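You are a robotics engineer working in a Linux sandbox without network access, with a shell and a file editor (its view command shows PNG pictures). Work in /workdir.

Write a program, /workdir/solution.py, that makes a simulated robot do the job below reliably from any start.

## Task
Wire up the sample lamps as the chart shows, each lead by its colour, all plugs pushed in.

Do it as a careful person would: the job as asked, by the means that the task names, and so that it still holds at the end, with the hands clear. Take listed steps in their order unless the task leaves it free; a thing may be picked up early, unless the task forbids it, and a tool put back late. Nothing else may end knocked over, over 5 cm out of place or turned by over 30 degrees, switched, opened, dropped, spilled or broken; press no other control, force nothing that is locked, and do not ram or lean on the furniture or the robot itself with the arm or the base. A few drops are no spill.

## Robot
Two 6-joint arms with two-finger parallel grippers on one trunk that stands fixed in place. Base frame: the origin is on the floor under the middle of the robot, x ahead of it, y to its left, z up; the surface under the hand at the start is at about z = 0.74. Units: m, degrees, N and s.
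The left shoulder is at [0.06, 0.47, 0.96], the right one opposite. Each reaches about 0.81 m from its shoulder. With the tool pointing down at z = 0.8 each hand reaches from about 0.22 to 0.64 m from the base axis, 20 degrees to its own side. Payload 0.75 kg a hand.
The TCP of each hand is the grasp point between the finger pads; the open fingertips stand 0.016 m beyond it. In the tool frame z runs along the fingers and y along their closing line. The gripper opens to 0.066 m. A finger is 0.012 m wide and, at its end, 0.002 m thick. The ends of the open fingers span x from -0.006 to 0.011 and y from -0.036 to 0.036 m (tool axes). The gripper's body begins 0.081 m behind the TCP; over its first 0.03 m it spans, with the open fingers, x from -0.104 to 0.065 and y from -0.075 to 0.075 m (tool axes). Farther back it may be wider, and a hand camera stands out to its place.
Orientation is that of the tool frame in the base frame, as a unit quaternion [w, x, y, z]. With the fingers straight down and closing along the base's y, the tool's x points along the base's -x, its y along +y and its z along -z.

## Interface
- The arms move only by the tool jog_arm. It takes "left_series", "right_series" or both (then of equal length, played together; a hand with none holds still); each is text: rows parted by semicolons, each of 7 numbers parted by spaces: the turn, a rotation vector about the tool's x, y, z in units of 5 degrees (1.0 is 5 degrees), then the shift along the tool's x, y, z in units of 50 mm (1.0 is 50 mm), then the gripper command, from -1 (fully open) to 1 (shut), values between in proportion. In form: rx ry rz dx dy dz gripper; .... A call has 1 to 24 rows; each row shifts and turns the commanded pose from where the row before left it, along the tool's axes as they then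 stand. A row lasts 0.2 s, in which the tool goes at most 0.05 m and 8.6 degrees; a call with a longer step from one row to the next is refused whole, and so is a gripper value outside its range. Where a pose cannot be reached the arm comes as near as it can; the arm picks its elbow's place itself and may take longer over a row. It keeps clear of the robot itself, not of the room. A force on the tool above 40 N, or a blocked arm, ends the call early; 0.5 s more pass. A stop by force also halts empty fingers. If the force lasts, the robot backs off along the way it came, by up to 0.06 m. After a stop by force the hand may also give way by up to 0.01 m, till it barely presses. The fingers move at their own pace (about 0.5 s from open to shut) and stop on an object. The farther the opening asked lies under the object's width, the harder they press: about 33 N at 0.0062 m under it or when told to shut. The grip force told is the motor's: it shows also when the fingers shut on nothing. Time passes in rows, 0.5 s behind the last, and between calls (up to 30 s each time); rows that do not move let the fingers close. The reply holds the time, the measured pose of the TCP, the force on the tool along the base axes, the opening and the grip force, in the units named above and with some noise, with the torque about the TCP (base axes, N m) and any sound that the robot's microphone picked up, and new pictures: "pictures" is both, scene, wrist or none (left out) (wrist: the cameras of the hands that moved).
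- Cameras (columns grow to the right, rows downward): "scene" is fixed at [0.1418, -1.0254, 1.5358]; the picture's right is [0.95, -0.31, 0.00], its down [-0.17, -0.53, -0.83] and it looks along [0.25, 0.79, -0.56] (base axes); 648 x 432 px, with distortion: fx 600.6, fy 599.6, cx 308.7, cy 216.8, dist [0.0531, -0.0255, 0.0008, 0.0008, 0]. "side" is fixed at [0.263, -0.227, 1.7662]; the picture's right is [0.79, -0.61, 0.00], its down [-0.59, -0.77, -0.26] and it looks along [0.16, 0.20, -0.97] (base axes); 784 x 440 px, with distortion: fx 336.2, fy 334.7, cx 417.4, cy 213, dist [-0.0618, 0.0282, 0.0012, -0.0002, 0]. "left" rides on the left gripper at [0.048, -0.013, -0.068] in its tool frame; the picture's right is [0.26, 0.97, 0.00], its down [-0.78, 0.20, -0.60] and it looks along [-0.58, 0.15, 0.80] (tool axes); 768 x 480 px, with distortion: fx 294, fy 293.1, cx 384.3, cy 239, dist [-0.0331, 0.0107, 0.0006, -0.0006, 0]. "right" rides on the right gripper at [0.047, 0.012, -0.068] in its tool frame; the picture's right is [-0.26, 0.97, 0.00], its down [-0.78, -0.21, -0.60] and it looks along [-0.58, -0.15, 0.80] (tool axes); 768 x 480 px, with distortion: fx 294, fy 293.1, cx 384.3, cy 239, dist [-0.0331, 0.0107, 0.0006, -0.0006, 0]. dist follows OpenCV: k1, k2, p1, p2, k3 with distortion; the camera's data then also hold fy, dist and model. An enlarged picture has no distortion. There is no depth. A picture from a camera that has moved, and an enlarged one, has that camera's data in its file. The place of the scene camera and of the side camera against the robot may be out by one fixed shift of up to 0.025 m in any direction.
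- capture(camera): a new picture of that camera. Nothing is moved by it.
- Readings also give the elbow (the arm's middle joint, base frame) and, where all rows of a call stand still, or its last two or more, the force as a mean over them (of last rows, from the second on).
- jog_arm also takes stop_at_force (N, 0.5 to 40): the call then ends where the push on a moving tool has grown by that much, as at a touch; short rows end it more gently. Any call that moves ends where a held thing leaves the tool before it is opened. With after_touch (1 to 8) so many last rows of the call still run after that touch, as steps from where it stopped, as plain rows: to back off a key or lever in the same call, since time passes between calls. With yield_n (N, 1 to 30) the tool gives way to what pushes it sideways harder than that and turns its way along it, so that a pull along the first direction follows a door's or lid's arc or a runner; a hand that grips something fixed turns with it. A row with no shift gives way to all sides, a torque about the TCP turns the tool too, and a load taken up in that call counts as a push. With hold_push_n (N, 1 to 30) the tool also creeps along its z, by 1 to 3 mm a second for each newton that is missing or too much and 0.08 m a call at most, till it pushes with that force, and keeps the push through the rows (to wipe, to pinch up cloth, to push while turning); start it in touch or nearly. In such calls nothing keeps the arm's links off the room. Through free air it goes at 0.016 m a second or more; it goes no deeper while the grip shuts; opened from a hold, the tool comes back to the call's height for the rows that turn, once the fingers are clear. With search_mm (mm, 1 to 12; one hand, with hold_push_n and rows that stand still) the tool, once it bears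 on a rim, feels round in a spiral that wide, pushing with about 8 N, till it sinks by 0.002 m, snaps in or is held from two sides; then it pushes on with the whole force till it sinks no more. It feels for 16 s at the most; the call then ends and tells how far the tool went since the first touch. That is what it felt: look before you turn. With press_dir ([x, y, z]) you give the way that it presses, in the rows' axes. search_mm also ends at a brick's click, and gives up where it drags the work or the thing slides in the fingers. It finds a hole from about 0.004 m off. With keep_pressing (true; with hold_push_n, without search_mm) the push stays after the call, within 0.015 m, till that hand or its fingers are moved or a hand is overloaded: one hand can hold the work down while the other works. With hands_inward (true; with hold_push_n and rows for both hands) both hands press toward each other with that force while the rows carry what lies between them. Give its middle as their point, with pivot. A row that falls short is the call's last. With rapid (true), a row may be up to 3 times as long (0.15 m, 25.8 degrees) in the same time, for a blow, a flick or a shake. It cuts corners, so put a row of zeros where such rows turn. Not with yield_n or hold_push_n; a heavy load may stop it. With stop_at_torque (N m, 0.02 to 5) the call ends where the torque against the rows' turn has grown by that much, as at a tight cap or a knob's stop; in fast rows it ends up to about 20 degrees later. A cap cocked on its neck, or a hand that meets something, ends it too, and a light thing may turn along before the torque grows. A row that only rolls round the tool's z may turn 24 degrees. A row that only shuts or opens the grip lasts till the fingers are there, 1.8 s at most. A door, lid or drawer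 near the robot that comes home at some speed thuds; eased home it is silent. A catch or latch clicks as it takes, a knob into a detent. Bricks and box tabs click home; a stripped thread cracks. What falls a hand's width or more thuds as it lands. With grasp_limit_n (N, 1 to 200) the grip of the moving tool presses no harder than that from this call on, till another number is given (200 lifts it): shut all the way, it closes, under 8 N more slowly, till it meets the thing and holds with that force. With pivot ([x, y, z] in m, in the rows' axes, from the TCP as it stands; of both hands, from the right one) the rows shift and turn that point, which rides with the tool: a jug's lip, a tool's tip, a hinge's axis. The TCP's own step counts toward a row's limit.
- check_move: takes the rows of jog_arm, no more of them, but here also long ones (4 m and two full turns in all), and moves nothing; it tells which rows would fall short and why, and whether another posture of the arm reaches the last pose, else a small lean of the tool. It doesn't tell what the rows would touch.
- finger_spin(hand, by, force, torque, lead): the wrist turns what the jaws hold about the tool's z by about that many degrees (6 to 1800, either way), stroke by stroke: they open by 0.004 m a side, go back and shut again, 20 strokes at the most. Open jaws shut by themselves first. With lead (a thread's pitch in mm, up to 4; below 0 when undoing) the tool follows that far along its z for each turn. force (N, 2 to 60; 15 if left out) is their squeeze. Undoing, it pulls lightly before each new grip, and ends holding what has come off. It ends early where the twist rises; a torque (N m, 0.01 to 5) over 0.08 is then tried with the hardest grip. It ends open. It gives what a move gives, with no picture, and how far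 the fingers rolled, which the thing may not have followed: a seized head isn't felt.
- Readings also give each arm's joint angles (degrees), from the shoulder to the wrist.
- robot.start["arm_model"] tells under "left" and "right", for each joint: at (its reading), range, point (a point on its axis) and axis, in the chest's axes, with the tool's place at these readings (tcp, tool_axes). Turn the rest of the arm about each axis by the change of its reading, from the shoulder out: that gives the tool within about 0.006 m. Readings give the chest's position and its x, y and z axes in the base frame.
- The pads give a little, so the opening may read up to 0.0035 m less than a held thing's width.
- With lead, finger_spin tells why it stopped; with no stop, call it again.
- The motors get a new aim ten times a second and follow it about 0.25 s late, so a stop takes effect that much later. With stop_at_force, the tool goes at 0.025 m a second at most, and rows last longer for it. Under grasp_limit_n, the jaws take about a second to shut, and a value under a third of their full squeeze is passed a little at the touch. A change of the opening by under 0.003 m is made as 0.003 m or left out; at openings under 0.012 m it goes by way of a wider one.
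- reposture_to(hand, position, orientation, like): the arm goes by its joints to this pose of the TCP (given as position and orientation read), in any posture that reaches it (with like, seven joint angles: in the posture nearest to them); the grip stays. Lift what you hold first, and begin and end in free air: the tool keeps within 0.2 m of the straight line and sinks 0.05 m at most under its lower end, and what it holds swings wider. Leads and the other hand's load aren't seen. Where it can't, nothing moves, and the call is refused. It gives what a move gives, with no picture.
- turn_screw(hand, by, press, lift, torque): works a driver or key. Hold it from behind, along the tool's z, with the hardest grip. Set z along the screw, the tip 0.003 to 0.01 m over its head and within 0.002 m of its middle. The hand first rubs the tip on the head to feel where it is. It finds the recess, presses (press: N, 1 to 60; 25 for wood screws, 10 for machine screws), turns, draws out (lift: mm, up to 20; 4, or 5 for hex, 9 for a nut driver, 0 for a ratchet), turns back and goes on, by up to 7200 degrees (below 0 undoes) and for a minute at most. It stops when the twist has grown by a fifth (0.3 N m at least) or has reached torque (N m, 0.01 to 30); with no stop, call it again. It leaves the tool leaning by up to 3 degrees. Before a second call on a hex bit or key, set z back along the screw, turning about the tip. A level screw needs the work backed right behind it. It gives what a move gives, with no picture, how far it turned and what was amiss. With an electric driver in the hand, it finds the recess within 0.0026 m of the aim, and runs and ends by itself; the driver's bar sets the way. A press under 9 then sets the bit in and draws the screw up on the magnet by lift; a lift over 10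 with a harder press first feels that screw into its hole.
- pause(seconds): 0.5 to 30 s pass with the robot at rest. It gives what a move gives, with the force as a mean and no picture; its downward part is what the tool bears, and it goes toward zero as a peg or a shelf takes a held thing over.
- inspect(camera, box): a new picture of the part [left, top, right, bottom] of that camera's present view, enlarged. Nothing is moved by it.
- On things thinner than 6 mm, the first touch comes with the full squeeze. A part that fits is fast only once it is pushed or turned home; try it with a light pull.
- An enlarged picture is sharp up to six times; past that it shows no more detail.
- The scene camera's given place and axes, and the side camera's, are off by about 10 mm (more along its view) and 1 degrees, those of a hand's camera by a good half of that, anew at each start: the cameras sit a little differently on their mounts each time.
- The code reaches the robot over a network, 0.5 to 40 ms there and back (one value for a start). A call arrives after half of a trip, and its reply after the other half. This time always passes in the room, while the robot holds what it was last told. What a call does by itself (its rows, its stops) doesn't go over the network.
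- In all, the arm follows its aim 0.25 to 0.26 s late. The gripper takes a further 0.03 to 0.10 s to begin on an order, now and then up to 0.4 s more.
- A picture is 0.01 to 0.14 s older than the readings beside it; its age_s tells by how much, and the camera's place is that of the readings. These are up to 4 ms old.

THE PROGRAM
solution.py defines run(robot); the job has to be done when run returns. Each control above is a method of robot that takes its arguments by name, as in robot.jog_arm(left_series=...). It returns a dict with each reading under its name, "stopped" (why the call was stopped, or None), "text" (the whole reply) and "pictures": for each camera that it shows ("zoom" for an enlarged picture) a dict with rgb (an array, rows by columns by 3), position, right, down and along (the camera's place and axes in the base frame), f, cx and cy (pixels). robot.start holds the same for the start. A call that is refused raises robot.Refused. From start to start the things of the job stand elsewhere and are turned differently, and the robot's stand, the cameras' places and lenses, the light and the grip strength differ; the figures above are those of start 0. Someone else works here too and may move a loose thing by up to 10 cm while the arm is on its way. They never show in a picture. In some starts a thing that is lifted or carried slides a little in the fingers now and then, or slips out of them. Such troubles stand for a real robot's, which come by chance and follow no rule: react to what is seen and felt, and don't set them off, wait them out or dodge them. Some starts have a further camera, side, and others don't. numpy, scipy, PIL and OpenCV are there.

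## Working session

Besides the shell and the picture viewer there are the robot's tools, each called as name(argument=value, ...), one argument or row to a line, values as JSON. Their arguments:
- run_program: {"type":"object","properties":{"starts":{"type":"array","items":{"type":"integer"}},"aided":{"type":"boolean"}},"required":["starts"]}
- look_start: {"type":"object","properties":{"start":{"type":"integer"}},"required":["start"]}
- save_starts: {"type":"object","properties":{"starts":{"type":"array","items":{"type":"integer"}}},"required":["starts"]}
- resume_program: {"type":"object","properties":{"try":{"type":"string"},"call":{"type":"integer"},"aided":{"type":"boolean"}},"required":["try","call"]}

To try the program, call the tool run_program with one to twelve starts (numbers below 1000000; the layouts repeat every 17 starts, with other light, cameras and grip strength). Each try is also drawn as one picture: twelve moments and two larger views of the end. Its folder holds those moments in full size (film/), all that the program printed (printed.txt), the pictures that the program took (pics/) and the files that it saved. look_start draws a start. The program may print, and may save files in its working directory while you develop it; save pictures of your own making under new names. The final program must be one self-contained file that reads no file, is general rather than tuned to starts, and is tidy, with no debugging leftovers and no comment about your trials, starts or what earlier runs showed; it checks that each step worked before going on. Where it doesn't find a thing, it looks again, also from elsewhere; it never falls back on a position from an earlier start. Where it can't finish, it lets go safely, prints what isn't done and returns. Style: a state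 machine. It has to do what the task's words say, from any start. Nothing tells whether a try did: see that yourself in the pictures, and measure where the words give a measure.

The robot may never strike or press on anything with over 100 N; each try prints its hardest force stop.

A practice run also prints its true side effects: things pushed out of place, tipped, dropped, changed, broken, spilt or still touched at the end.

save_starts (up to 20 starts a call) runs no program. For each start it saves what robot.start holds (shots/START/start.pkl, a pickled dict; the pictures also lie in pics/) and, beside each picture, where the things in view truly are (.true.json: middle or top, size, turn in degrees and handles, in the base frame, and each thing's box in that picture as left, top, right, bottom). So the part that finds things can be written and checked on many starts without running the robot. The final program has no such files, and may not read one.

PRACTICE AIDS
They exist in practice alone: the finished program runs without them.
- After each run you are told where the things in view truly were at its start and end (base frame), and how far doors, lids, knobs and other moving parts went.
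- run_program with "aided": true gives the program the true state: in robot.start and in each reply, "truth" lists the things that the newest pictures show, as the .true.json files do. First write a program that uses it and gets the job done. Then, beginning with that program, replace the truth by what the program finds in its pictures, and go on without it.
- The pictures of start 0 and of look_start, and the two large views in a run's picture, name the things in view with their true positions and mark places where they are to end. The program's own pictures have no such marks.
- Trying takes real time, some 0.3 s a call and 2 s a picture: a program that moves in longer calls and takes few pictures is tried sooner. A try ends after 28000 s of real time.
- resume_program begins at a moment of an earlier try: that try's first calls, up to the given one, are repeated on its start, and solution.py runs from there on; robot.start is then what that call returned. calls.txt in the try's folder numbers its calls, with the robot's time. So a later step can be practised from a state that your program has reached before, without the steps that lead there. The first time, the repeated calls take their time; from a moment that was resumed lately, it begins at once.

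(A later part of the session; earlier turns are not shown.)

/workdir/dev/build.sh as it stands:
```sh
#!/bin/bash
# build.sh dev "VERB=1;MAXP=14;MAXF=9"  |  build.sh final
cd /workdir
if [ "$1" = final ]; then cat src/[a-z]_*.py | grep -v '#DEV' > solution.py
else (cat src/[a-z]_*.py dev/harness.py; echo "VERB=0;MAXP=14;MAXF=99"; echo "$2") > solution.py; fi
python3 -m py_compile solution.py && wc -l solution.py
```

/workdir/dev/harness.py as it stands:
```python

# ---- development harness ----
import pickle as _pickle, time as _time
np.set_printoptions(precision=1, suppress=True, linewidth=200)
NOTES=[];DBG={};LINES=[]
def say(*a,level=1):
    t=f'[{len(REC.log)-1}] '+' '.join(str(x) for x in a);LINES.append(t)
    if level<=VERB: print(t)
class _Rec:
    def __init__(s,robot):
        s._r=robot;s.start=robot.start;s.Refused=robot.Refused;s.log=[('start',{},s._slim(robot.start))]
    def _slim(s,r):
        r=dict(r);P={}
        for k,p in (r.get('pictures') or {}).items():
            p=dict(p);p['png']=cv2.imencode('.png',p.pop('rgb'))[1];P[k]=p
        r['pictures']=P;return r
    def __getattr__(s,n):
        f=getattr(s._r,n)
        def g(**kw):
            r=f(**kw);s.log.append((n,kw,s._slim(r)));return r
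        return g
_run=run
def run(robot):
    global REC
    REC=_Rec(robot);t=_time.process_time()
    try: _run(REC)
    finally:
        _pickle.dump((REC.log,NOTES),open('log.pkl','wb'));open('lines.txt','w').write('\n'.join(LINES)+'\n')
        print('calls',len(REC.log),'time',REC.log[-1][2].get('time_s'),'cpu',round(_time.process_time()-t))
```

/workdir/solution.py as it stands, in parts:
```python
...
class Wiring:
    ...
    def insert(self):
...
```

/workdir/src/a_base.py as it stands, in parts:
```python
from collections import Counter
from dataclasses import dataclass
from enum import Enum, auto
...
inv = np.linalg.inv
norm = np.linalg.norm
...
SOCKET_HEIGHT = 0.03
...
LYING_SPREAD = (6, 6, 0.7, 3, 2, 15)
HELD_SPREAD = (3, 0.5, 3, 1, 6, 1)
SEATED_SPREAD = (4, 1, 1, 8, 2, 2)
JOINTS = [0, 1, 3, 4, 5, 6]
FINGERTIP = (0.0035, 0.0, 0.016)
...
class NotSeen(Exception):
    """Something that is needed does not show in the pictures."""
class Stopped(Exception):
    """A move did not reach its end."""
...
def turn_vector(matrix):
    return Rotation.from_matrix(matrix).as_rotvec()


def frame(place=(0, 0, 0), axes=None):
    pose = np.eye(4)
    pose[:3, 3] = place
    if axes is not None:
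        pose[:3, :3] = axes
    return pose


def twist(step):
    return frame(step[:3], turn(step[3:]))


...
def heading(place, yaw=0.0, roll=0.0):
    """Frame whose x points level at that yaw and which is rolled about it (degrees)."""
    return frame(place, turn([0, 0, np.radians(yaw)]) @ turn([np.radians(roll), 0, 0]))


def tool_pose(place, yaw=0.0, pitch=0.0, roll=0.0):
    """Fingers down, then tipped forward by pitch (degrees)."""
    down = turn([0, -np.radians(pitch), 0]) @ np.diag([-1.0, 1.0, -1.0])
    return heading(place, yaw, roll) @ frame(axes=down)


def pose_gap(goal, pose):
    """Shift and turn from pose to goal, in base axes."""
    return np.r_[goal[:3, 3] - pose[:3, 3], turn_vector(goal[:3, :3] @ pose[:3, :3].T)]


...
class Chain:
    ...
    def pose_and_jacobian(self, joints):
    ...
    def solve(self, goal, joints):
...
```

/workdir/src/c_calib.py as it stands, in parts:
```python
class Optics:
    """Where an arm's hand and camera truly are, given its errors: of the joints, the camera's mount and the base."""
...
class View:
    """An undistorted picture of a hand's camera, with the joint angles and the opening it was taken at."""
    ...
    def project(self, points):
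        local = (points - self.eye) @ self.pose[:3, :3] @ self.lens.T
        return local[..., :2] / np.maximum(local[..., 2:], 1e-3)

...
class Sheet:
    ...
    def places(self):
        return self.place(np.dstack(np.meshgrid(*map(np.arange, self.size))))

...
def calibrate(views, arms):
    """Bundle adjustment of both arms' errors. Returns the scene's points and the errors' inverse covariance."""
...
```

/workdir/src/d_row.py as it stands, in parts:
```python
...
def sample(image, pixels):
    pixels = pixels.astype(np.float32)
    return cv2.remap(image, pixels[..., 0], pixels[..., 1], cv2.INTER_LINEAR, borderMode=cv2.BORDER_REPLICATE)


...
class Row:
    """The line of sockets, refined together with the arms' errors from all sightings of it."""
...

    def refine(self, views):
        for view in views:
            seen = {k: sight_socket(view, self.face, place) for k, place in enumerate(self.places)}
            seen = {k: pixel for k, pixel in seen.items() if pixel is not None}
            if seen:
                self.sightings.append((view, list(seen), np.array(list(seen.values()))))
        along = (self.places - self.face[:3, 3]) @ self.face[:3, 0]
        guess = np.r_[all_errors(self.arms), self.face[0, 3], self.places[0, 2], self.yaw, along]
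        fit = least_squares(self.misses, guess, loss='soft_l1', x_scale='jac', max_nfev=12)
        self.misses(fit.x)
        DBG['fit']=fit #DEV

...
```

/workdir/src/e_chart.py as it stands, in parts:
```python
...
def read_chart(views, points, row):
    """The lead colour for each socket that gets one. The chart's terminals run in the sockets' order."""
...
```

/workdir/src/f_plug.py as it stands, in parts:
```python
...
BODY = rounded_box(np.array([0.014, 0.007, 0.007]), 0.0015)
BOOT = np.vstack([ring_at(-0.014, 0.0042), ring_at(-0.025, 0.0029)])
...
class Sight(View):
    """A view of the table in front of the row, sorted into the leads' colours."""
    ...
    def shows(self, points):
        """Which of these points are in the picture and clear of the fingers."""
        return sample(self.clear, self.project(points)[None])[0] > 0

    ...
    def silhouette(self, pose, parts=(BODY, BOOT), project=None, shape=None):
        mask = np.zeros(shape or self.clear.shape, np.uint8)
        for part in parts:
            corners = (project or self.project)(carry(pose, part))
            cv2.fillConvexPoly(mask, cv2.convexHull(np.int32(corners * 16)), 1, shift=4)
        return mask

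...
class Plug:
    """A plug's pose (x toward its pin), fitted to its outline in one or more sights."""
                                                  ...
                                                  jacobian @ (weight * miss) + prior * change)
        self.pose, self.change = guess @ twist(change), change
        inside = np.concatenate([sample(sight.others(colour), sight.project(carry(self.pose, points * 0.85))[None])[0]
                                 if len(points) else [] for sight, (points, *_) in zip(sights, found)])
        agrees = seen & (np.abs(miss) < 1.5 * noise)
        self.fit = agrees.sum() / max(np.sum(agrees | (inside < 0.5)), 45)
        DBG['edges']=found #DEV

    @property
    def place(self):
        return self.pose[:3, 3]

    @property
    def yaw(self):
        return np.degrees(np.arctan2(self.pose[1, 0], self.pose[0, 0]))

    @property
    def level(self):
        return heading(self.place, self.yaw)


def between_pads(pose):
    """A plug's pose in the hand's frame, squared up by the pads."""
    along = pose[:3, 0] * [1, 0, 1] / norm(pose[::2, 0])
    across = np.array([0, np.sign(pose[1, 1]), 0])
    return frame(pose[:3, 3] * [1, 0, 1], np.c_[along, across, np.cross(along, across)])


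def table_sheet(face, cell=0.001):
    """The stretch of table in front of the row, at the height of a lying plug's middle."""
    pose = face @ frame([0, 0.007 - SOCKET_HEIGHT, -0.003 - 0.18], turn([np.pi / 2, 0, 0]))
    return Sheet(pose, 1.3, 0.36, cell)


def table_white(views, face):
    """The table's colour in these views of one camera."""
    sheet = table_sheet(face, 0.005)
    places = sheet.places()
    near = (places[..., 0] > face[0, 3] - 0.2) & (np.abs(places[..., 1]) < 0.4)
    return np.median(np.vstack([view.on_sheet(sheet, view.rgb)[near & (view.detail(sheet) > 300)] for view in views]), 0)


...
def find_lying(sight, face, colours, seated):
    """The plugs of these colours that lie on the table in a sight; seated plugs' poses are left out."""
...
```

View /workdir/v/m1.png

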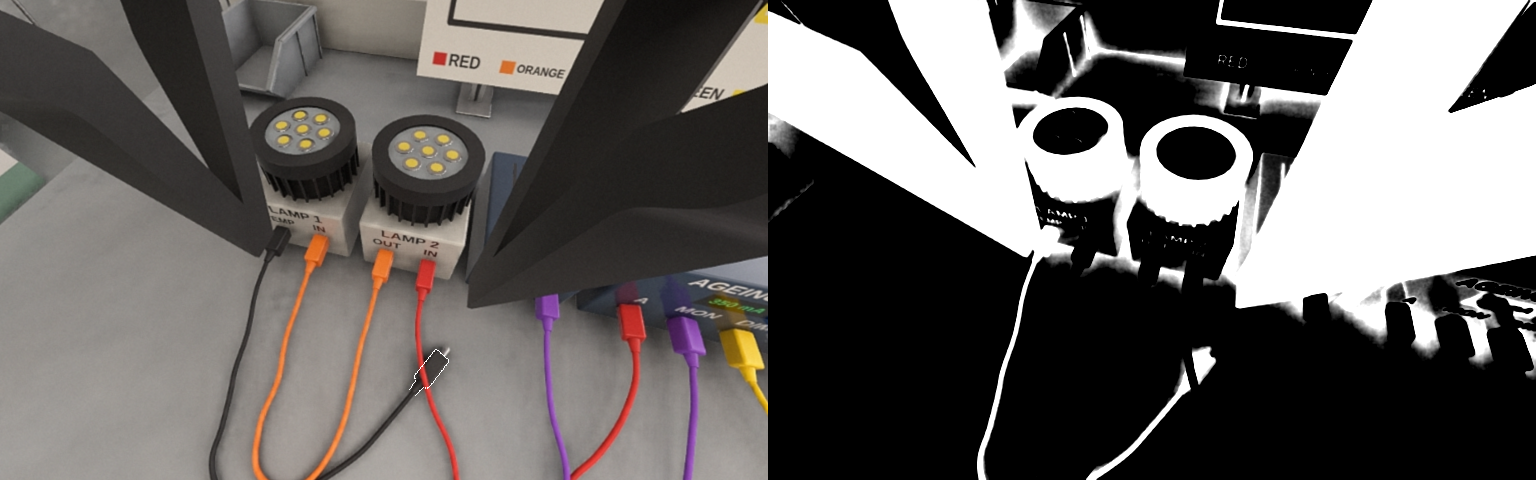

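```bash
cd /workdir; cat > src/g_hand.py <<'E'


class Hand:
    """One arm. Its poses are those of the point between the fingertips, where that truly is."""

    TIP = frame(FINGERTIP)
    FRICTION = np.radians([0.12, 0.15, 0.4, 0.16, 0.21, 0.16])
    FRICTION_BY_LEVER = np.radians([0, 1.8, 0, 0, 0, 0])
    SAG_BY_LEVER = np.radians([0, 3.0, 1.0, 2.8, 1.5, 0])
    STIFFNESS = np.degrees([3.0, 3.0, 5.0, 0.7, 1.5, 0.7])

    def __init__(self, robot, side):
        self.robot, self.side, self.sign = robot, side, 1 if side == 'left' else -1
        self.optics = Optics(robot.start, side)
        self.chain, self.white, self.snapped = self.optics.chain, None, False
        self.read(robot.start)
        self.command, self.grip, self.bias, self.adrift = self.joints, -1.0, np.zeros(6), True

    def read(self, reply):
        w, x, y, z = reply[self.side + '_orientation']
        tcp = frame(reply[self.side + '_position'], Rotation.from_quat([x, y, z, w]).as_matrix())
        self.joints = self.chain.solve(tcp, np.radians(reply[self.side + '_joint angles'])[JOINTS])
        self.opening = reply[self.side + '_finger_gap']
        self.force = np.array(reply[self.side + '_wrist_force'])
        self.snapped |= 'snap' in str(reply.get('heard'))
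        if reply.get('heard') and reply['heard']!='snap': say('HEARD',reply['heard']) #DEV

    @property
    def pose(self):
        return self.pose_at(self.joints)

    @property
    def holds_plug(self):
        return self.grip == 1 and 0.0105 < self.opening < 0.0145

    def pose_at(self, joints):
        return self.optics.base @ self.chain.pose(joints + self.optics.offsets) @ self.TIP

    def joints_for(self, pose, near):
        """The joint angles for a pose that lie nearest to the given ones."""
        tcp = inv(self.optics.base) @ pose @ inv(self.TIP)
        x, y, _ = tcp[:3, 3] - self.chain.points[0]
        joints = self.chain.solve(tcp, np.r_[np.arctan2(-self.sign * y, x), np.radians([20, 110, 0, 40, 20])])
        flipped = self.chain.solve(tcp, joints + [0, 0, 0, np.pi, -2 * joints[4], np.pi])
        both = (np.array([joints, flipped]) - self.optics.offsets + np.pi) % (2 * np.pi) - np.pi
        low, high = self.chain.limits.T
        allowed = [angles for angles in both if np.minimum(angles - low, high - angles).min() > np.radians(2)]
        if not allowed or norm(pose_gap(tcp, self.chain.pose(joints))) > 1e-4:
            raise Stopped('out of reach')
        return min(allowed, key=lambda angles: norm(angles - near))

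    def lead(self, joints, ways):
        """How far the command has to lead the joints, against weight and friction, to turn them in those ways."""
        lever = self.chain.pose_and_jacobian(joints)[1][2]
        return ways * (self.FRICTION + self.FRICTION_BY_LEVER * np.abs(lever)) + self.SAG_BY_LEVER * lever + self.bias

    def send(self, commands, **options):
        """Take the commanded pose through these joint angles."""
        rows, last = [], self.command
        for joints in commands:
            whole = pose_gap(self.chain.pose(joints), self.chain.pose(last))
            parts = int(max(norm(whole[:3]) / 0.045, np.degrees(norm(whole[3:])) / 8)) + 1
            poses = [self.chain.pose(between) for between in np.linspace(last, joints, parts + 1)]
            for step in map(np.matmul, map(inv, poses), poses[1:]):
                row = *np.degrees(turn_vector(step[:3, :3])) / 5, *step[:3, 3] / 0.05, self.grip
                rows.append(' '.join(f'{value:.5f}' for value in row))
            last = joints
        q0=self.joints #DEV
        for first in range(0, len(rows), 24):
            reply = self.robot.jog_arm(**{self.side + '_series': '; '.join(rows[first:first + 24])}, **options)
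            self.read(reply)
            if first+24>=len(rows) or reply['stopped']: NOTES.append(('send',self.side,len(REC.log)-1,q0,self.joints,last,self.bias)) #DEV
            if reply['stopped']:
                self.command, self.adrift = self.joints + self.lead(self.joints, 0), True
                raise Stopped(reply['stopped'])
        self.command = last
        return reply

    def route(self, start, end, pace):
        """Joint angles along a straight line of the fingertips that ends slowly, the wrist's joints turning evenly."""
        here, there = self.pose_at(start)[:3, 3], self.pose_at(end)[:3, 3]
        count = int(1.5 * max(norm(there - here), 0.2 * np.abs(end - start).max()) / pace) + 2
        route = []
        for share in np.sin(np.linspace(0, np.pi / 2, count + 1)[1:-1]):
            joints, place = start + share * (end - start), here + share * (there - here)
            for _ in range(3):
                jacobian = self.chain.pose_and_jacobian(joints + self.optics.offsets)[1]
                joints[:3] += np.linalg.solve(jacobian[:3, :3], place - self.pose_at(joints)[:3, 3])
            route.append(joints)
        return route + [end]

    def glide(self, *poses, pace):
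        """Go through poses at no more than pace (metres a row). Returns what the joints fall short by."""
        route = [self.joints]
        for pose in poses:
            route += self.route(route[-1], self.joints_for(pose, route[-1]), pace)
        commands = [joints + self.lead(joints, np.sign(joints - last)) for last, joints in zip(route, route[1:])]
        self.send(commands + commands[-1:])
        return route[-1] - self.joints

    def move(self, *poses, pace=0.04, within=np.inf):
        """Glide through free air, learn from what is left over, and settle on the last pose."""
        for _ in range(3):
            self.bias = np.clip(self.bias + 0.7 * self.glide(*poses, pace=pace), -0.02, 0.02)
            poses, gap = poses[-1:], pose_gap(poses[-1], self.pose)
            if within<1: say('   gap',gap[:3]*1000,np.degrees(gap[3:]),level=3) #DEV
            if norm(gap * [1, 1, 1, 0.04, 0.04, 0.04]) < within:
                break

    def push(self, pose, force, point):
        """Aim so far beyond a pose that the soft joints bear on a point with that force."""
        joints = self.joints_for(pose, self.joints)
        tcp, jacobian = self.chain.pose_and_jacobian(joints + self.optics.offsets)
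        torques = jacobian.T @ np.r_[force, np.cross(point - carry(self.optics.base, tcp[:3, 3]), force)]
        ways = np.sign(np.linalg.lstsq(jacobian, np.r_[force, 0, 0, 0], rcond=0.01)[0])
        command = joints + self.lead(joints, ways) + torques / self.STIFFNESS
        self.send([*np.linspace(self.command, command, 4)[1:], command])

    def set_opening(self, opening):
        self.grip = float(np.clip(1 - opening / 0.033, -1, 1))
        self.send([self.command])

    def set_posture(self, pose):
        """Go to a pose in free air by the joints, which also makes the commanded pose known."""
        joints = self.joints_for(pose, self.chain.rest)
        tcp = self.chain.pose(joints)
        x, y, z, w = Rotation.from_matrix(tcp[:3, :3]).as_quat().tolist()
        self.read(self.robot.reposture_to(hand=self.side, position=tcp[:3, 3].tolist(), orientation=[w, x, y, z],
                                          like=np.insert(np.degrees(joints), 2, 0).tolist()))
        self.command, self.bias, self.adrift = joints, np.zeros(6), False

    def look(self):
        reply = self.send([self.command], pictures='wrist')
        taken = reply['pictures'][self.side], self.optics, self.joints, self.opening
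        return View(*taken) if self.white is None else Sight(*taken, self.white)
E
cat > src/h_plan.py <<'E'


HOME = 0.0135
GRIP_PLACE = np.array([-0.002, 0, -0.0025])
INSERTING = (22, 0), (16, 0), (25, 10), (25, 18), (30, 24)
HAND_HULL = np.array([(x, y, -0.097) for x in np.linspace(-0.107, 0.062, 8) for y in np.linspace(-0.075, 0.075, 7)]
                     + [(x * (0.005 - 0.3 * z), y * (0.016 - 0.45 * z), z)
                        for x, y, z in product((1, -1), (1, -1), np.linspace(-0.097, 0, 6))])


@dataclass
class Job:
    """Take a plug to a socket or, with no socket, lay it down. Fingers: the hand's pose in the plug's frame."""

    cost: float
    hand: Hand
    plug: Plug
    fingers: np.ndarray
    target: np.ndarray = None
    socket: int = None


def cheapest(jobs):
    return min((job for job in jobs if job and np.isfinite(job.cost)), key=lambda job: job.cost, default=None)


def seat(row, socket, roll=0.0, out=0.0):
    """Pose of a plug that is home in a socket, or that far out."""
    return heading(row.places[socket], row.yaw, roll) @ frame([-HOME - out, 0, 0])


def strain(hand, row, pose):
    """How awkward a pose is for an arm; infinite if it is out of reach or too near the units."""
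    hull = carry(pose, HAND_HULL)
    if np.any((row.before(hull) < 0.003) & (hull[:, 2] < row.table + 0.105)):
        return np.inf
    try:
        _, shoulder, _, forearm, wrist, _ = np.degrees(hand.joints_for(pose, hand.chain.rest))
    except Stopped:
        return np.inf
    return (max(shoulder - 52, 0) ** 2 + max(18 - abs(wrist), 0) ** 2) / 100 + max(abs(forearm) - 70, 0) / 30


def insertions(hands, row, plug, socket):
    """The ways for one hand to take a plug to a socket; rolling the plug about its pin lengthens the reach."""
    for hand, (pitch, roll) in product(hands, INSERTING):
        target, fingers = seat(row, socket, -hand.sign * roll), tool_pose(GRIP_PLACE, 0, pitch)
        cost = strain(hand, row, target @ fingers) + roll / 30 + abs(pitch - 22) / 30
        if np.isfinite(cost):
            yield Job(cost + strain(hand, row, plug.level @ fingers), hand, plug, fingers, target, socket)


def liftings(hands, row, plug):
    """The ways to take a plug only to lay it down where it is handier."""
    for hand, yaw, pitch, roll in product(hands, (0, 10, -10), (15, 0, -20), (0, 15, -15)):
        fingers = tool_pose(GRIP_PLACE, yaw, pitch, roll)
        cost = 5 + (abs(yaw) + abs(roll)) / 10 + abs(pitch - 15) / 30
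        yield Job(cost + strain(hand, row, plug.level @ fingers), hand, plug, fingers)


def handy_spot(hands, row, job, socket, others):
    """A free spot where the job's hand can lay the plug and the socket's hand can take it."""
    fingers = tool_pose(GRIP_PLACE, 0, 25)
    taker = min(hands, key=lambda hand: -hand.sign * row.places[socket, 1])
    spots = []
    for out, aside in product(np.arange(0.06, 0.19, 0.03), np.arange(-0.2, 0.21, 0.02)):
        spot = seat(row, socket, out=out) @ frame([0, aside, 0.007 - SOCKET_HEIGHT])
        gaps = np.array([norm((spot[:3, 3] - other.place) * [0.5, 1, 0]) for other in others])
        cost = 10 * np.exp(-(gaps / 0.025) ** 2).sum() + 5 * np.hypot(out, aside)
        spots.append((cost + strain(job.hand, row, spot @ job.fingers) + strain(taker, row, spot @ fingers), spot))
    return min(spots, key=lambda item: item[0])[1]


def distance_to_line(point, start, end):
    way, offset = (end - start)[:2], (point - start)[:2]
    return norm(offset - way * np.clip(offset @ way / (way @ way), 0, 1))


def burying(row, plug, socket, others):
    """About how many other plugs will lie under this one or its cord once it is in the socket."""
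    start, bend = seat(row, socket)[:3, 3], seat(row, socket, out=0.05)[:3, 3]
    end = carry(plug.level, [-0.08, 0, 0])
    gaps = np.array([min(distance_to_line(other.place, start, bend), distance_to_line(other.place, bend, end))
                     for other in others])
    return np.exp(-(gaps / 0.025) ** 2).sum()


def choose_job(hands, row, lying, empty, failures):
    """The next job: an easy one that buries few other plugs and has not just failed."""
    choices = []
    for colour in sorted(set(empty.values())):
        sockets = sorted(socket for socket in empty if empty[socket] == colour)
        plugs = sorted((plug for plug in lying if plug.colour == colour), key=lambda plug: -plug.place[1])
        for plug, socket in zip(plugs, sockets) if len(plugs) == len(sockets) else product(plugs, sockets):
            job = cheapest(insertions(hands, row, plug, socket))
            if job is None or job.cost > 5:
                job = cheapest([job, *liftings(hands, row, plug)])
            if job:
                others = [other for other in lying if other is not plug]
                rank = 0.2 * job.cost + burying(row, plug, socket, others) + 2 * norm(row.places[socket] - plug.place)
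                choices.append((rank + 0.5 * failures[colour], job, socket, others))
    if not choices:
        return None
    _, job, socket, others = min(choices, key=lambda choice: choice[0])
    if job.socket is None:
        job.target = handy_spot(hands, row, job, socket, others)
    return job


def clearest_grip(sight, plug, fingers):
    """The fingers, moved along the plug to where they come down on the least of other things."""
    things = np.max(list(sight.shares.values()), 0) * (1 - sight.silhouette(plug.pose))
    sweep = np.array(list(product(np.linspace(-0.007, 0.007, 6), (-0.014, -0.011, 0.011, 0.014), (0, -0.006, -0.012))))
    options = [frame([along, 0, 0]) @ fingers for along in (0, -0.0025, 0.0025, -0.005, 0.005)]
    clutter = [sample(things, sight.project(carry(plug.level @ option, sweep))[None]).mean() for option in options]
    DBG['clutter']=np.array(clutter)*100 #DEV
    return options[np.argmin(clutter + 0.01 * np.arange(len(options)))]
E
cat > src/i_states.py <<'E'


# Poses of the left hand (x, y, z, yaw, pitch, roll), mirrored for the right; past the survey, x counts from the row.
SURVEY_POSES = ((0.37, 0.38, 0.92, -10, 0, 0), (0.40, 0.33, 0.87, 20, 45, 0), (0.39, 0.33, 0.89, -40, 15, 0),
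                (0.37, 0.24, 0.92, 30, 0, 0), (0.40, 0.22, 0.86, 10, 45, 15), (0.40, 0.15, 0.88, 40, 25, 0),
                (0.37, 0.10, 0.92, -20, 5, 0), (0.41, 0.07, 0.86, 0, 45, -10), (0.40, 0.06, 1.0, 0, 80, 0),
                (0.36, 0.18, 0.97, -10, 30, 0))
PARKED = 0.3, 0.42, 1.0, 0, 10, 0
WATCH_POSES = ((-0.125, 0.22, 1.01, 0, 0, 0), (-0.07, 0.13, 0.9, 0, 12, 0), (-0.17, 0.15, 0.94, 0, -8, 0),
               (-0.07, 0.33, 0.9, 0, 8, 0), (-0.17, 0.36, 0.94, 0, -8, 0), (-0.22, 0.25, 0.94, 0, -20, 0))
INSPECTION_POSES = (-0.06, 0.12, 0.87, 0, 22, 0), (-0.05, 0.31, 0.87, 0, 18, 0)
AIM_SHIFTS = np.array([[0, 0, 0], [0, 0, 0], [0, 2, 0], [0, -2, 0], [0, 0, 2], [0, 0, -2]]) / 1000
PUSHES = 15, 20, 25, 29, 33, 37
MOST_FAILURES = 8


def on_own_side(hand, x, y, z, yaw, pitch, roll):
    return tool_pose([x, hand.sign * y, z], hand.sign * yaw, pitch, hand.sign * roll)


class State(Enum):
    SURVEY = auto()
    LOOK = auto()
    APPROACH = auto()
    GRASP = auto()
    CARRY = auto()
    AIM = auto()
    ENTER = auto()
    PUSH = auto()
    RELEASE = auto()
    RECOVER = auto()
    INSPECT = auto()
    FINISH = auto()


class Wiring:
    """The state machine. Each state has a method of its name, which returns the next state."""

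    def __init__(self, robot):
        self.robot, self.hands = robot, [Hand(robot, 'left'), Hand(robot, 'right')]
        self.views = [View(robot.start['pictures'][hand.side], hand.optics, hand.joints, hand.opening)
                      for hand in self.hands]
        self.row = self.wanted = self.job = self.held = None
        self.seated, self.latched, self.failures = {}, set(), Counter()
        self.surveys = self.searches = self.aims = self.inspections = 0

    def run(self):
        state, steps = State.SURVEY, 0
        while state is not State.FINISH and steps < 600:
            steps += 1
            try:
                state = getattr(self, state.name.lower())()
            except (Stopped, NotSeen, self.robot.Refused) as trouble:
                say('TROUBLE',state.name,repr(trouble)[:150]) #DEV
                state = self.after_trouble(state)
        self.finish()

    def after_trouble(self, state):
        if state is State.SURVEY:
            return State.SURVEY if self.surveys < 3 else State.FINISH
        if state in (State.ENTER, State.PUSH) and self.job.hand.holds_plug:
            return State.AIM
        if state in (State.LOOK, State.INSPECT):
            self.searches += 1
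            return State.LOOK
        return State.RECOVER

    @property
    def empty(self):
        return {socket: colour for socket, colour in self.wanted.items() if socket not in self.seated}

    def station(self, hand, pose):
        """Take a hand, open, to a pose that is given from the row."""
        pose = frame([self.row.face[0, 3], 0, 0]) @ on_own_side(hand, *pose)
        if hand.grip > -1 or norm(pose_gap(pose, hand.pose)) > 0.04:
            hand.grip = -1.0
            hand.move(pose)
        if hand.adrift:
            hand.set_posture(pose)

    def survey(self):
        """Picture the row and the chart from many sides; find the arms' errors, the sockets and the wiring."""
        shift = frame(np.array([-0.02, 0, 0.02]) * self.surveys)
        self.surveys += 1
        for hand in self.hands:
            hand.set_posture(on_own_side(hand, *PARKED))
        for hand in self.hands:
            for pose in SURVEY_POSES:
                hand.move(shift @ on_own_side(hand, *pose))
                self.views.append(hand.look())
            hand.move(on_own_side(hand, *PARKED))
        arms = [hand.optics for hand in self.hands]
        points, certainty = calibrate(self.views, arms)
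        self.row = Row(self.views, arms, certainty)
        self.wanted = read_chart(self.views, points, self.row)
        for hand in self.hands:
            hand.white = table_white([view for view in self.views if view.optics is hand.optics], self.row.face)
        NOTES.append(('cal',[a.errors for a in arms],self.row.face,self.row.places,self.wanted,[h.white for h in self.hands])) #DEV
        return State.LOOK

    def look(self):
        """Find the plugs that are still to go in, from other places if need be, and choose a job."""
        empty = {socket: colour for socket, colour in self.empty.items() if self.failures[colour] < MOST_FAILURES}
        if len(self.seated)>=MAXP or sum(self.failures.values())>MAXF: return State.FINISH #DEV
        if not empty or self.searches >= len(WATCH_POSES):
            return State.INSPECT
        found, lying = [], []
        for hand in self.hands:
            self.station(hand, WATCH_POSES[self.searches])
            sight = hand.look()
            plugs = find_lying(sight, self.row.face, set(self.empty.values()), self.seated.values())
            found += [(norm(plug.place - sight.eye), plug) for plug in plugs]
        for _, plug in sorted(found, key=lambda item: item[0]):
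            if all(norm(plug.place - other.place) > 0.011 for other in lying):
                lying.append(plug)
        self.job = choose_job(self.hands, self.row, lying, empty, self.failures)
        self.searches = 0 if self.job else self.searches + 1
        j=self.job;say(f'look {len(lying)}/{len(empty)}',*([j.hand.side,j.plug.colour,j.plug.place*1000,round(j.plug.yaw),'->',j.socket,round(j.cost,1)] if j else []),level=1+(j is not None and j.socket is not None)) #DEV
        return State.APPROACH if self.job else State.LOOK

    def approach(self):
        """Hover over the plug and fit its pose from close by."""
        job, hand = self.job, self.job.hand
        self.station(self.hands[hand is self.hands[0]], WATCH_POSES[0])
        hand.set_opening(0.023)
        for _ in range(3):
            hand.move(job.plug.level @ job.fingers @ frame([0, 0, -0.045]), within=0.006)
            sight = hand.look()
            plug = refit_lying(sight, self.row.face, job.plug, self.seated.values())
            moved, job.plug = norm(pose_gap(plug.level, job.plug.level) * [1, 1, 1, 0.04, 0.04, 0.04]), plug
            say('  hover',round(moved*1000,1),plug.place*1000,round(plug.fit,2),level=2) #DEV
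            if np.isinf(strain(hand, self.row, plug.level @ job.fingers)):
                break
            if moved < 0.012:
                job.fingers = clearest_grip(sight, plug, job.fingers)
                return State.GRASP
        raise NotSeen('the plug within reach')

    def grasp(self):
        """Shut the fingers on the plug; every second failure, higher up, above cords that lie beside it."""
        job, hand = self.job, self.job.hand
        goal = frame([0, 0, 0.003 * (self.failures[job.plug.colour] % 2)]) @ job.plug.level @ job.fingers
        hand.move(goal @ frame([0, 0, -0.015]), pace=0.015, within=0.002)
        hand.glide(goal, pace=0.005)
        gap=pose_gap(goal,hand.pose)[:3]*1000 #DEV
        hand.set_opening(0)
        say('  grip',hand.opening,gap,DBG['clutter'],level=2) #DEV
        if not hand.holds_plug:
            raise NotSeen('the plug alone between the fingers')
        self.held, self.aims = between_pads(inv(hand.pose) @ job.plug.level), 0
        return State.CARRY

    def carry(self):
        """Carry the plug low and well before the row, to just outside its socket or down to the table."""
        job, hand = self.job, self.job.hand
        if job.socket is None:
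            goal = job.target @ job.fingers
            goal[2, 3] += max(0, self.row.table + 0.001 - carry(goal @ self.held, np.vstack([BODY, BOOT]))[:, 2].min())
        else:
            goal = job.target @ frame([-0.02, 0, 0]) @ inv(self.held)
        aloft = hand.pose, goal.copy()
        for pose in aloft:
            pose[0, 3] -= np.clip(0.07 - self.row.before(pose[:3, 3]), 0, 0.03)
            pose[2, 3] = self.row.table + 0.06
        hand.move(*aloft, pace=0.025)
        hand.move(goal, pace=0.012)
        return State.RELEASE if job.socket is None else State.AIM

    def aim(self):
        """See how the plug lies in the fingers, and set its pin right before the socket."""
        job, hand = self.job, self.job.hand
        if self.aims:
            hand.glide(frame(-0.012 * job.target[:3, 0]) @ hand.pose, pace=0.004)
        if self.aims == len(AIM_SHIFTS) or not hand.holds_plug:
            raise NotSeen('the plug going in')
        self.held = refit_held(hand.look(), job.plug.colour, self.held)
        x, _, z = inv(self.held)[:3, 3]
        if not (-0.013 < x < 0.007 and z < 0.003) or np.isinf(strain(hand, self.row, job.target @ inv(self.held))):
            raise NotSeen('the plug well in the fingers')
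        hand.move(self.hand_pose(0.013, AIM_SHIFTS[self.aims]), pace=0.002, within=0.0013)
        self.aims += 1
        return State.ENTER

    def hand_pose(self, out, shift=0):
        """The hand's pose when the held plug is that far from home."""
        return frame(shift - out * self.job.target[:3, 0]) @ self.job.target @ inv(self.held)

    def still_out(self):
        return -(inv(self.job.target) @ self.job.hand.pose @ self.held)[0, 3]

    def enter(self):
        """Ease the pin into the socket, and try with a light push whether it is in."""
        job, hand = self.job, self.job.hand
        hand.snapped = False
        hand.glide(self.hand_pose(0.005, AIM_SHIFTS[self.aims - 1]), pace=0.0012)
        self.dev('enter') #DEV
        hand.push(self.hand_pose(0.004), 6 * job.target[:3, 0], job.target[:3, 3])
        self.dev(6) #DEV
        if self.still_out() >= 0.0075: say('MISSED',job.socket) #DEV
        return State.PUSH if self.still_out() < 0.0075 else State.AIM

    def dev(self,tag): #DEV
        h=self.job.hand;gap=inv(self.job.target)@h.pose@self.held;say('  push',tag,gap[:3,3]*1000,np.degrees(turn_vector(gap[:3,:3])),h.force,h.snapped,level=2) #DEV
    def push(self):
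        """Push harder step by step until the plug snaps home, or is home and bears the hardest push."""
        job, hand, axis = self.job, self.job.hand, self.job.target[:3, 0]
        for force in PUSHES:
            if hand.snapped or hand.force @ axis < -35:
                break
            hand.push(self.hand_pose(0.002), force * axis, job.target[:3, 3])
            self.dev(force) #DEV
        out = self.still_out()
        hand.push(hand.pose, 0 * axis, job.target[:3, 3])
        if not hand.snapped: say('NO SNAP',job.socket,round(out*1000,1)) #DEV
        if not hand.snapped and (out > 0.0005 or self.aims < 2):
            return State.AIM
        self.latched.add(job.socket)
        return State.RELEASE

    def release(self):
        """Let go, draw back, and see whether the plug has stayed in its socket."""
        job, hand = self.job, self.job.hand
        self.let_go(hand)
        if job.socket is not None:
            plug = Plug(job.plug.colour, [hand.look()], job.target, SEATED_SPREAD)
            say('  seated',job.socket,plug.change[:3]*1000,np.degrees(plug.change[3:]),round(plug.fit,2),level=2) #DEV
            NOTES.append(('seated',hand.side,len(REC.log)-1,plug.colour,job.target,plug.pose)) #DEV
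            if plug.fit < 0.3:
                raise NotSeen('the plug in its socket')
            self.seated[job.socket] = job.target
        return State.LOOK

    def let_go(self, hand):
        if hand.grip == 1:
            hand.set_opening(0.023)
        hand.glide(hand.pose @ frame([0, 0, -0.045]), pace=0.015)

    def recover(self):
        """Take a plug that is still held back to where it lay; otherwise let go and look again."""
        job, hand = self.job, self.job.hand
        self.failures[job.plug.colour] += 1
        if hand.holds_plug and job.socket is not None:
            job.socket, job.target = None, job.plug.level
            return State.CARRY
        with suppress(Stopped):
            self.let_go(hand)
        return State.LOOK

    def inspect(self):
        """Look at every socket from close by; what is not home there is done again."""
        self.inspections += 1
        sights = []
        for hand in self.hands:
            for pose in INSPECTION_POSES:
                self.station(hand, pose)
                sights.append(hand.look())
            self.station(hand, WATCH_POSES[0])
        info=[] #DEV
        for socket, colour in self.wanted.items():
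            home = self.seated.pop(socket, seat(self.row, socket))
            nearest = sorted(sights, key=lambda sight: norm(sight.eye - home[:3, 3]))[:2]
            plug = max((Plug(colour, [sight], home, SEATED_SPREAD) for sight in nearest), key=lambda plug: plug.fit)
            info.append(f'{plug.change[0]*1000:.1f}/{plug.fit:.1f}') #DEV
            if plug.fit > 0.4 and plug.change[0] > -0.003 and socket in self.latched:
                self.seated[socket] = home
        say('inspect',*info,level=1+(not self.empty)) #DEV
        self.searches = 0
        return State.LOOK if self.empty and self.inspections < 3 else State.FINISH

    def finish(self):
        """Let go, take the hands clear, and tell what is not done."""
        for hand in self.hands:
            with suppress(Stopped, self.robot.Refused):
                if hand.grip > -1:
                    self.let_go(hand)
                hand.move(on_own_side(hand, *PARKED))
        if self.wanted is None:
            print('Not done: the sockets or the chart could not be made out.')
        elif self.empty:
            print('Not done:', ', '.join(f'{colour} plug in socket {socket + 1} from the left'
                                         for socket, colour in self.empty.items()))
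        else:
            print('All leads are plugged in as the chart shows.')


def run(robot):
    Wiring(robot).run()
E
python3 - <<'E'
p='/workdir/src/a_base.py';s=open(p).read()
s=s.replace("from dataclasses","from contextlib import suppress\nfrom dataclasses")
s=s.replace("HELD_SPREAD =","TILTED_SPREAD = (6, 6, 5, 8, 10, 15)\nHELD_SPREAD =")
open(p,'w').write(s)
p='/workdir/src/d_row.py';s=open(p).read()
s=s.replace('''    def refine(self, views):''','''    @property
    def table(self):
        return self.face[2, 3] - SOCKET_HEIGHT

    def before(self, points):
        """How far points are in front of the row."""
        return (self.face[:3, 3] - points) @ self.face[:3, 2]

    def refine(self, views):''')
open(p,'w').write(s)
p='/workdir/src/f_plug.py';s=open(p).read()
s=s.replace('''        return heading(self.place, self.yaw)
''','''        """The pose without its roll, and without a tilt too small to be sure of."""
        rise = np.arcsin(self.pose[2, 0])
        return heading(self.place, self.yaw) @ twist([0, 0, 0, 0, -rise * (abs(rise) > 0.1), 0])
''')
s+='''

def refit_lying(sight, face, plug, seated):
    """A plug's pose from a close sight, also if it has been moved or rests on a cord."""
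    near = sorted(find_lying(sight, face, [plug.colour], seated), key=lambda other: norm(other.place - plug.place))
    flat = Plug(plug.colour, [sight], heading([*plug.place[:2], table_sheet(face).pose[2, 3]], plug.yaw), LYING_SPREAD)
    if near and (flat.fit < 0.5 or norm(near[0].place - plug.place) < 0.015):
        flat = near[0]
    raised = Plug(plug.colour, [sight], flat.pose, TILTED_SPREAD)
    best = raised if raised.change[2] > 0.002 and raised.fit > flat.fit - 0.05 else flat
    if best.fit < 0.5:
        raise NotSeen('the plug where it lay')
    return best


def refit_held(sight, colour, held):
    """A held plug's pose in the fingertips' frame, also if it has slid."""
    tip = sight.tcp @ frame(FINGERTIP)
    plug = first = Plug(colour, [sight], tip @ held, HELD_SPREAD)
    if first.fit < 0.7:
        slides = product((-0.007, 0, 0.007), (0, -0.005), (-0.3, 0, 0.3))
        plug = max((Plug(colour, [sight], tip @ held @ twist([x, 0, z, 0, tilt, 0]), HELD_SPREAD)
                    for x, z, tilt in slides), key=lambda plug: plug.fit - 0.1 * (norm(plug.place - first.place) > 0.001))
    d=inv(tip@held)@plug.pose;say('  held',d[:3,3]*1000,np.degrees(turn_vector(d[:3,:3])),round(first.fit,2),round(plug.fit,2),level=2) #DEV
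    NOTES.append(('held',None,len(REC.log)-1,colour,tip@held,plug.pose)) #DEV
    if plug.fit < 0.35:
        raise NotSeen('the plug in the fingers')
    return between_pads(inv(tip) @ plug.pose)
'''
open(p,'w').write(s)
E
dev/build.sh dev "VERB=1;MAXP=99;MAXF=8"
```

```text
1307 solution.py
```

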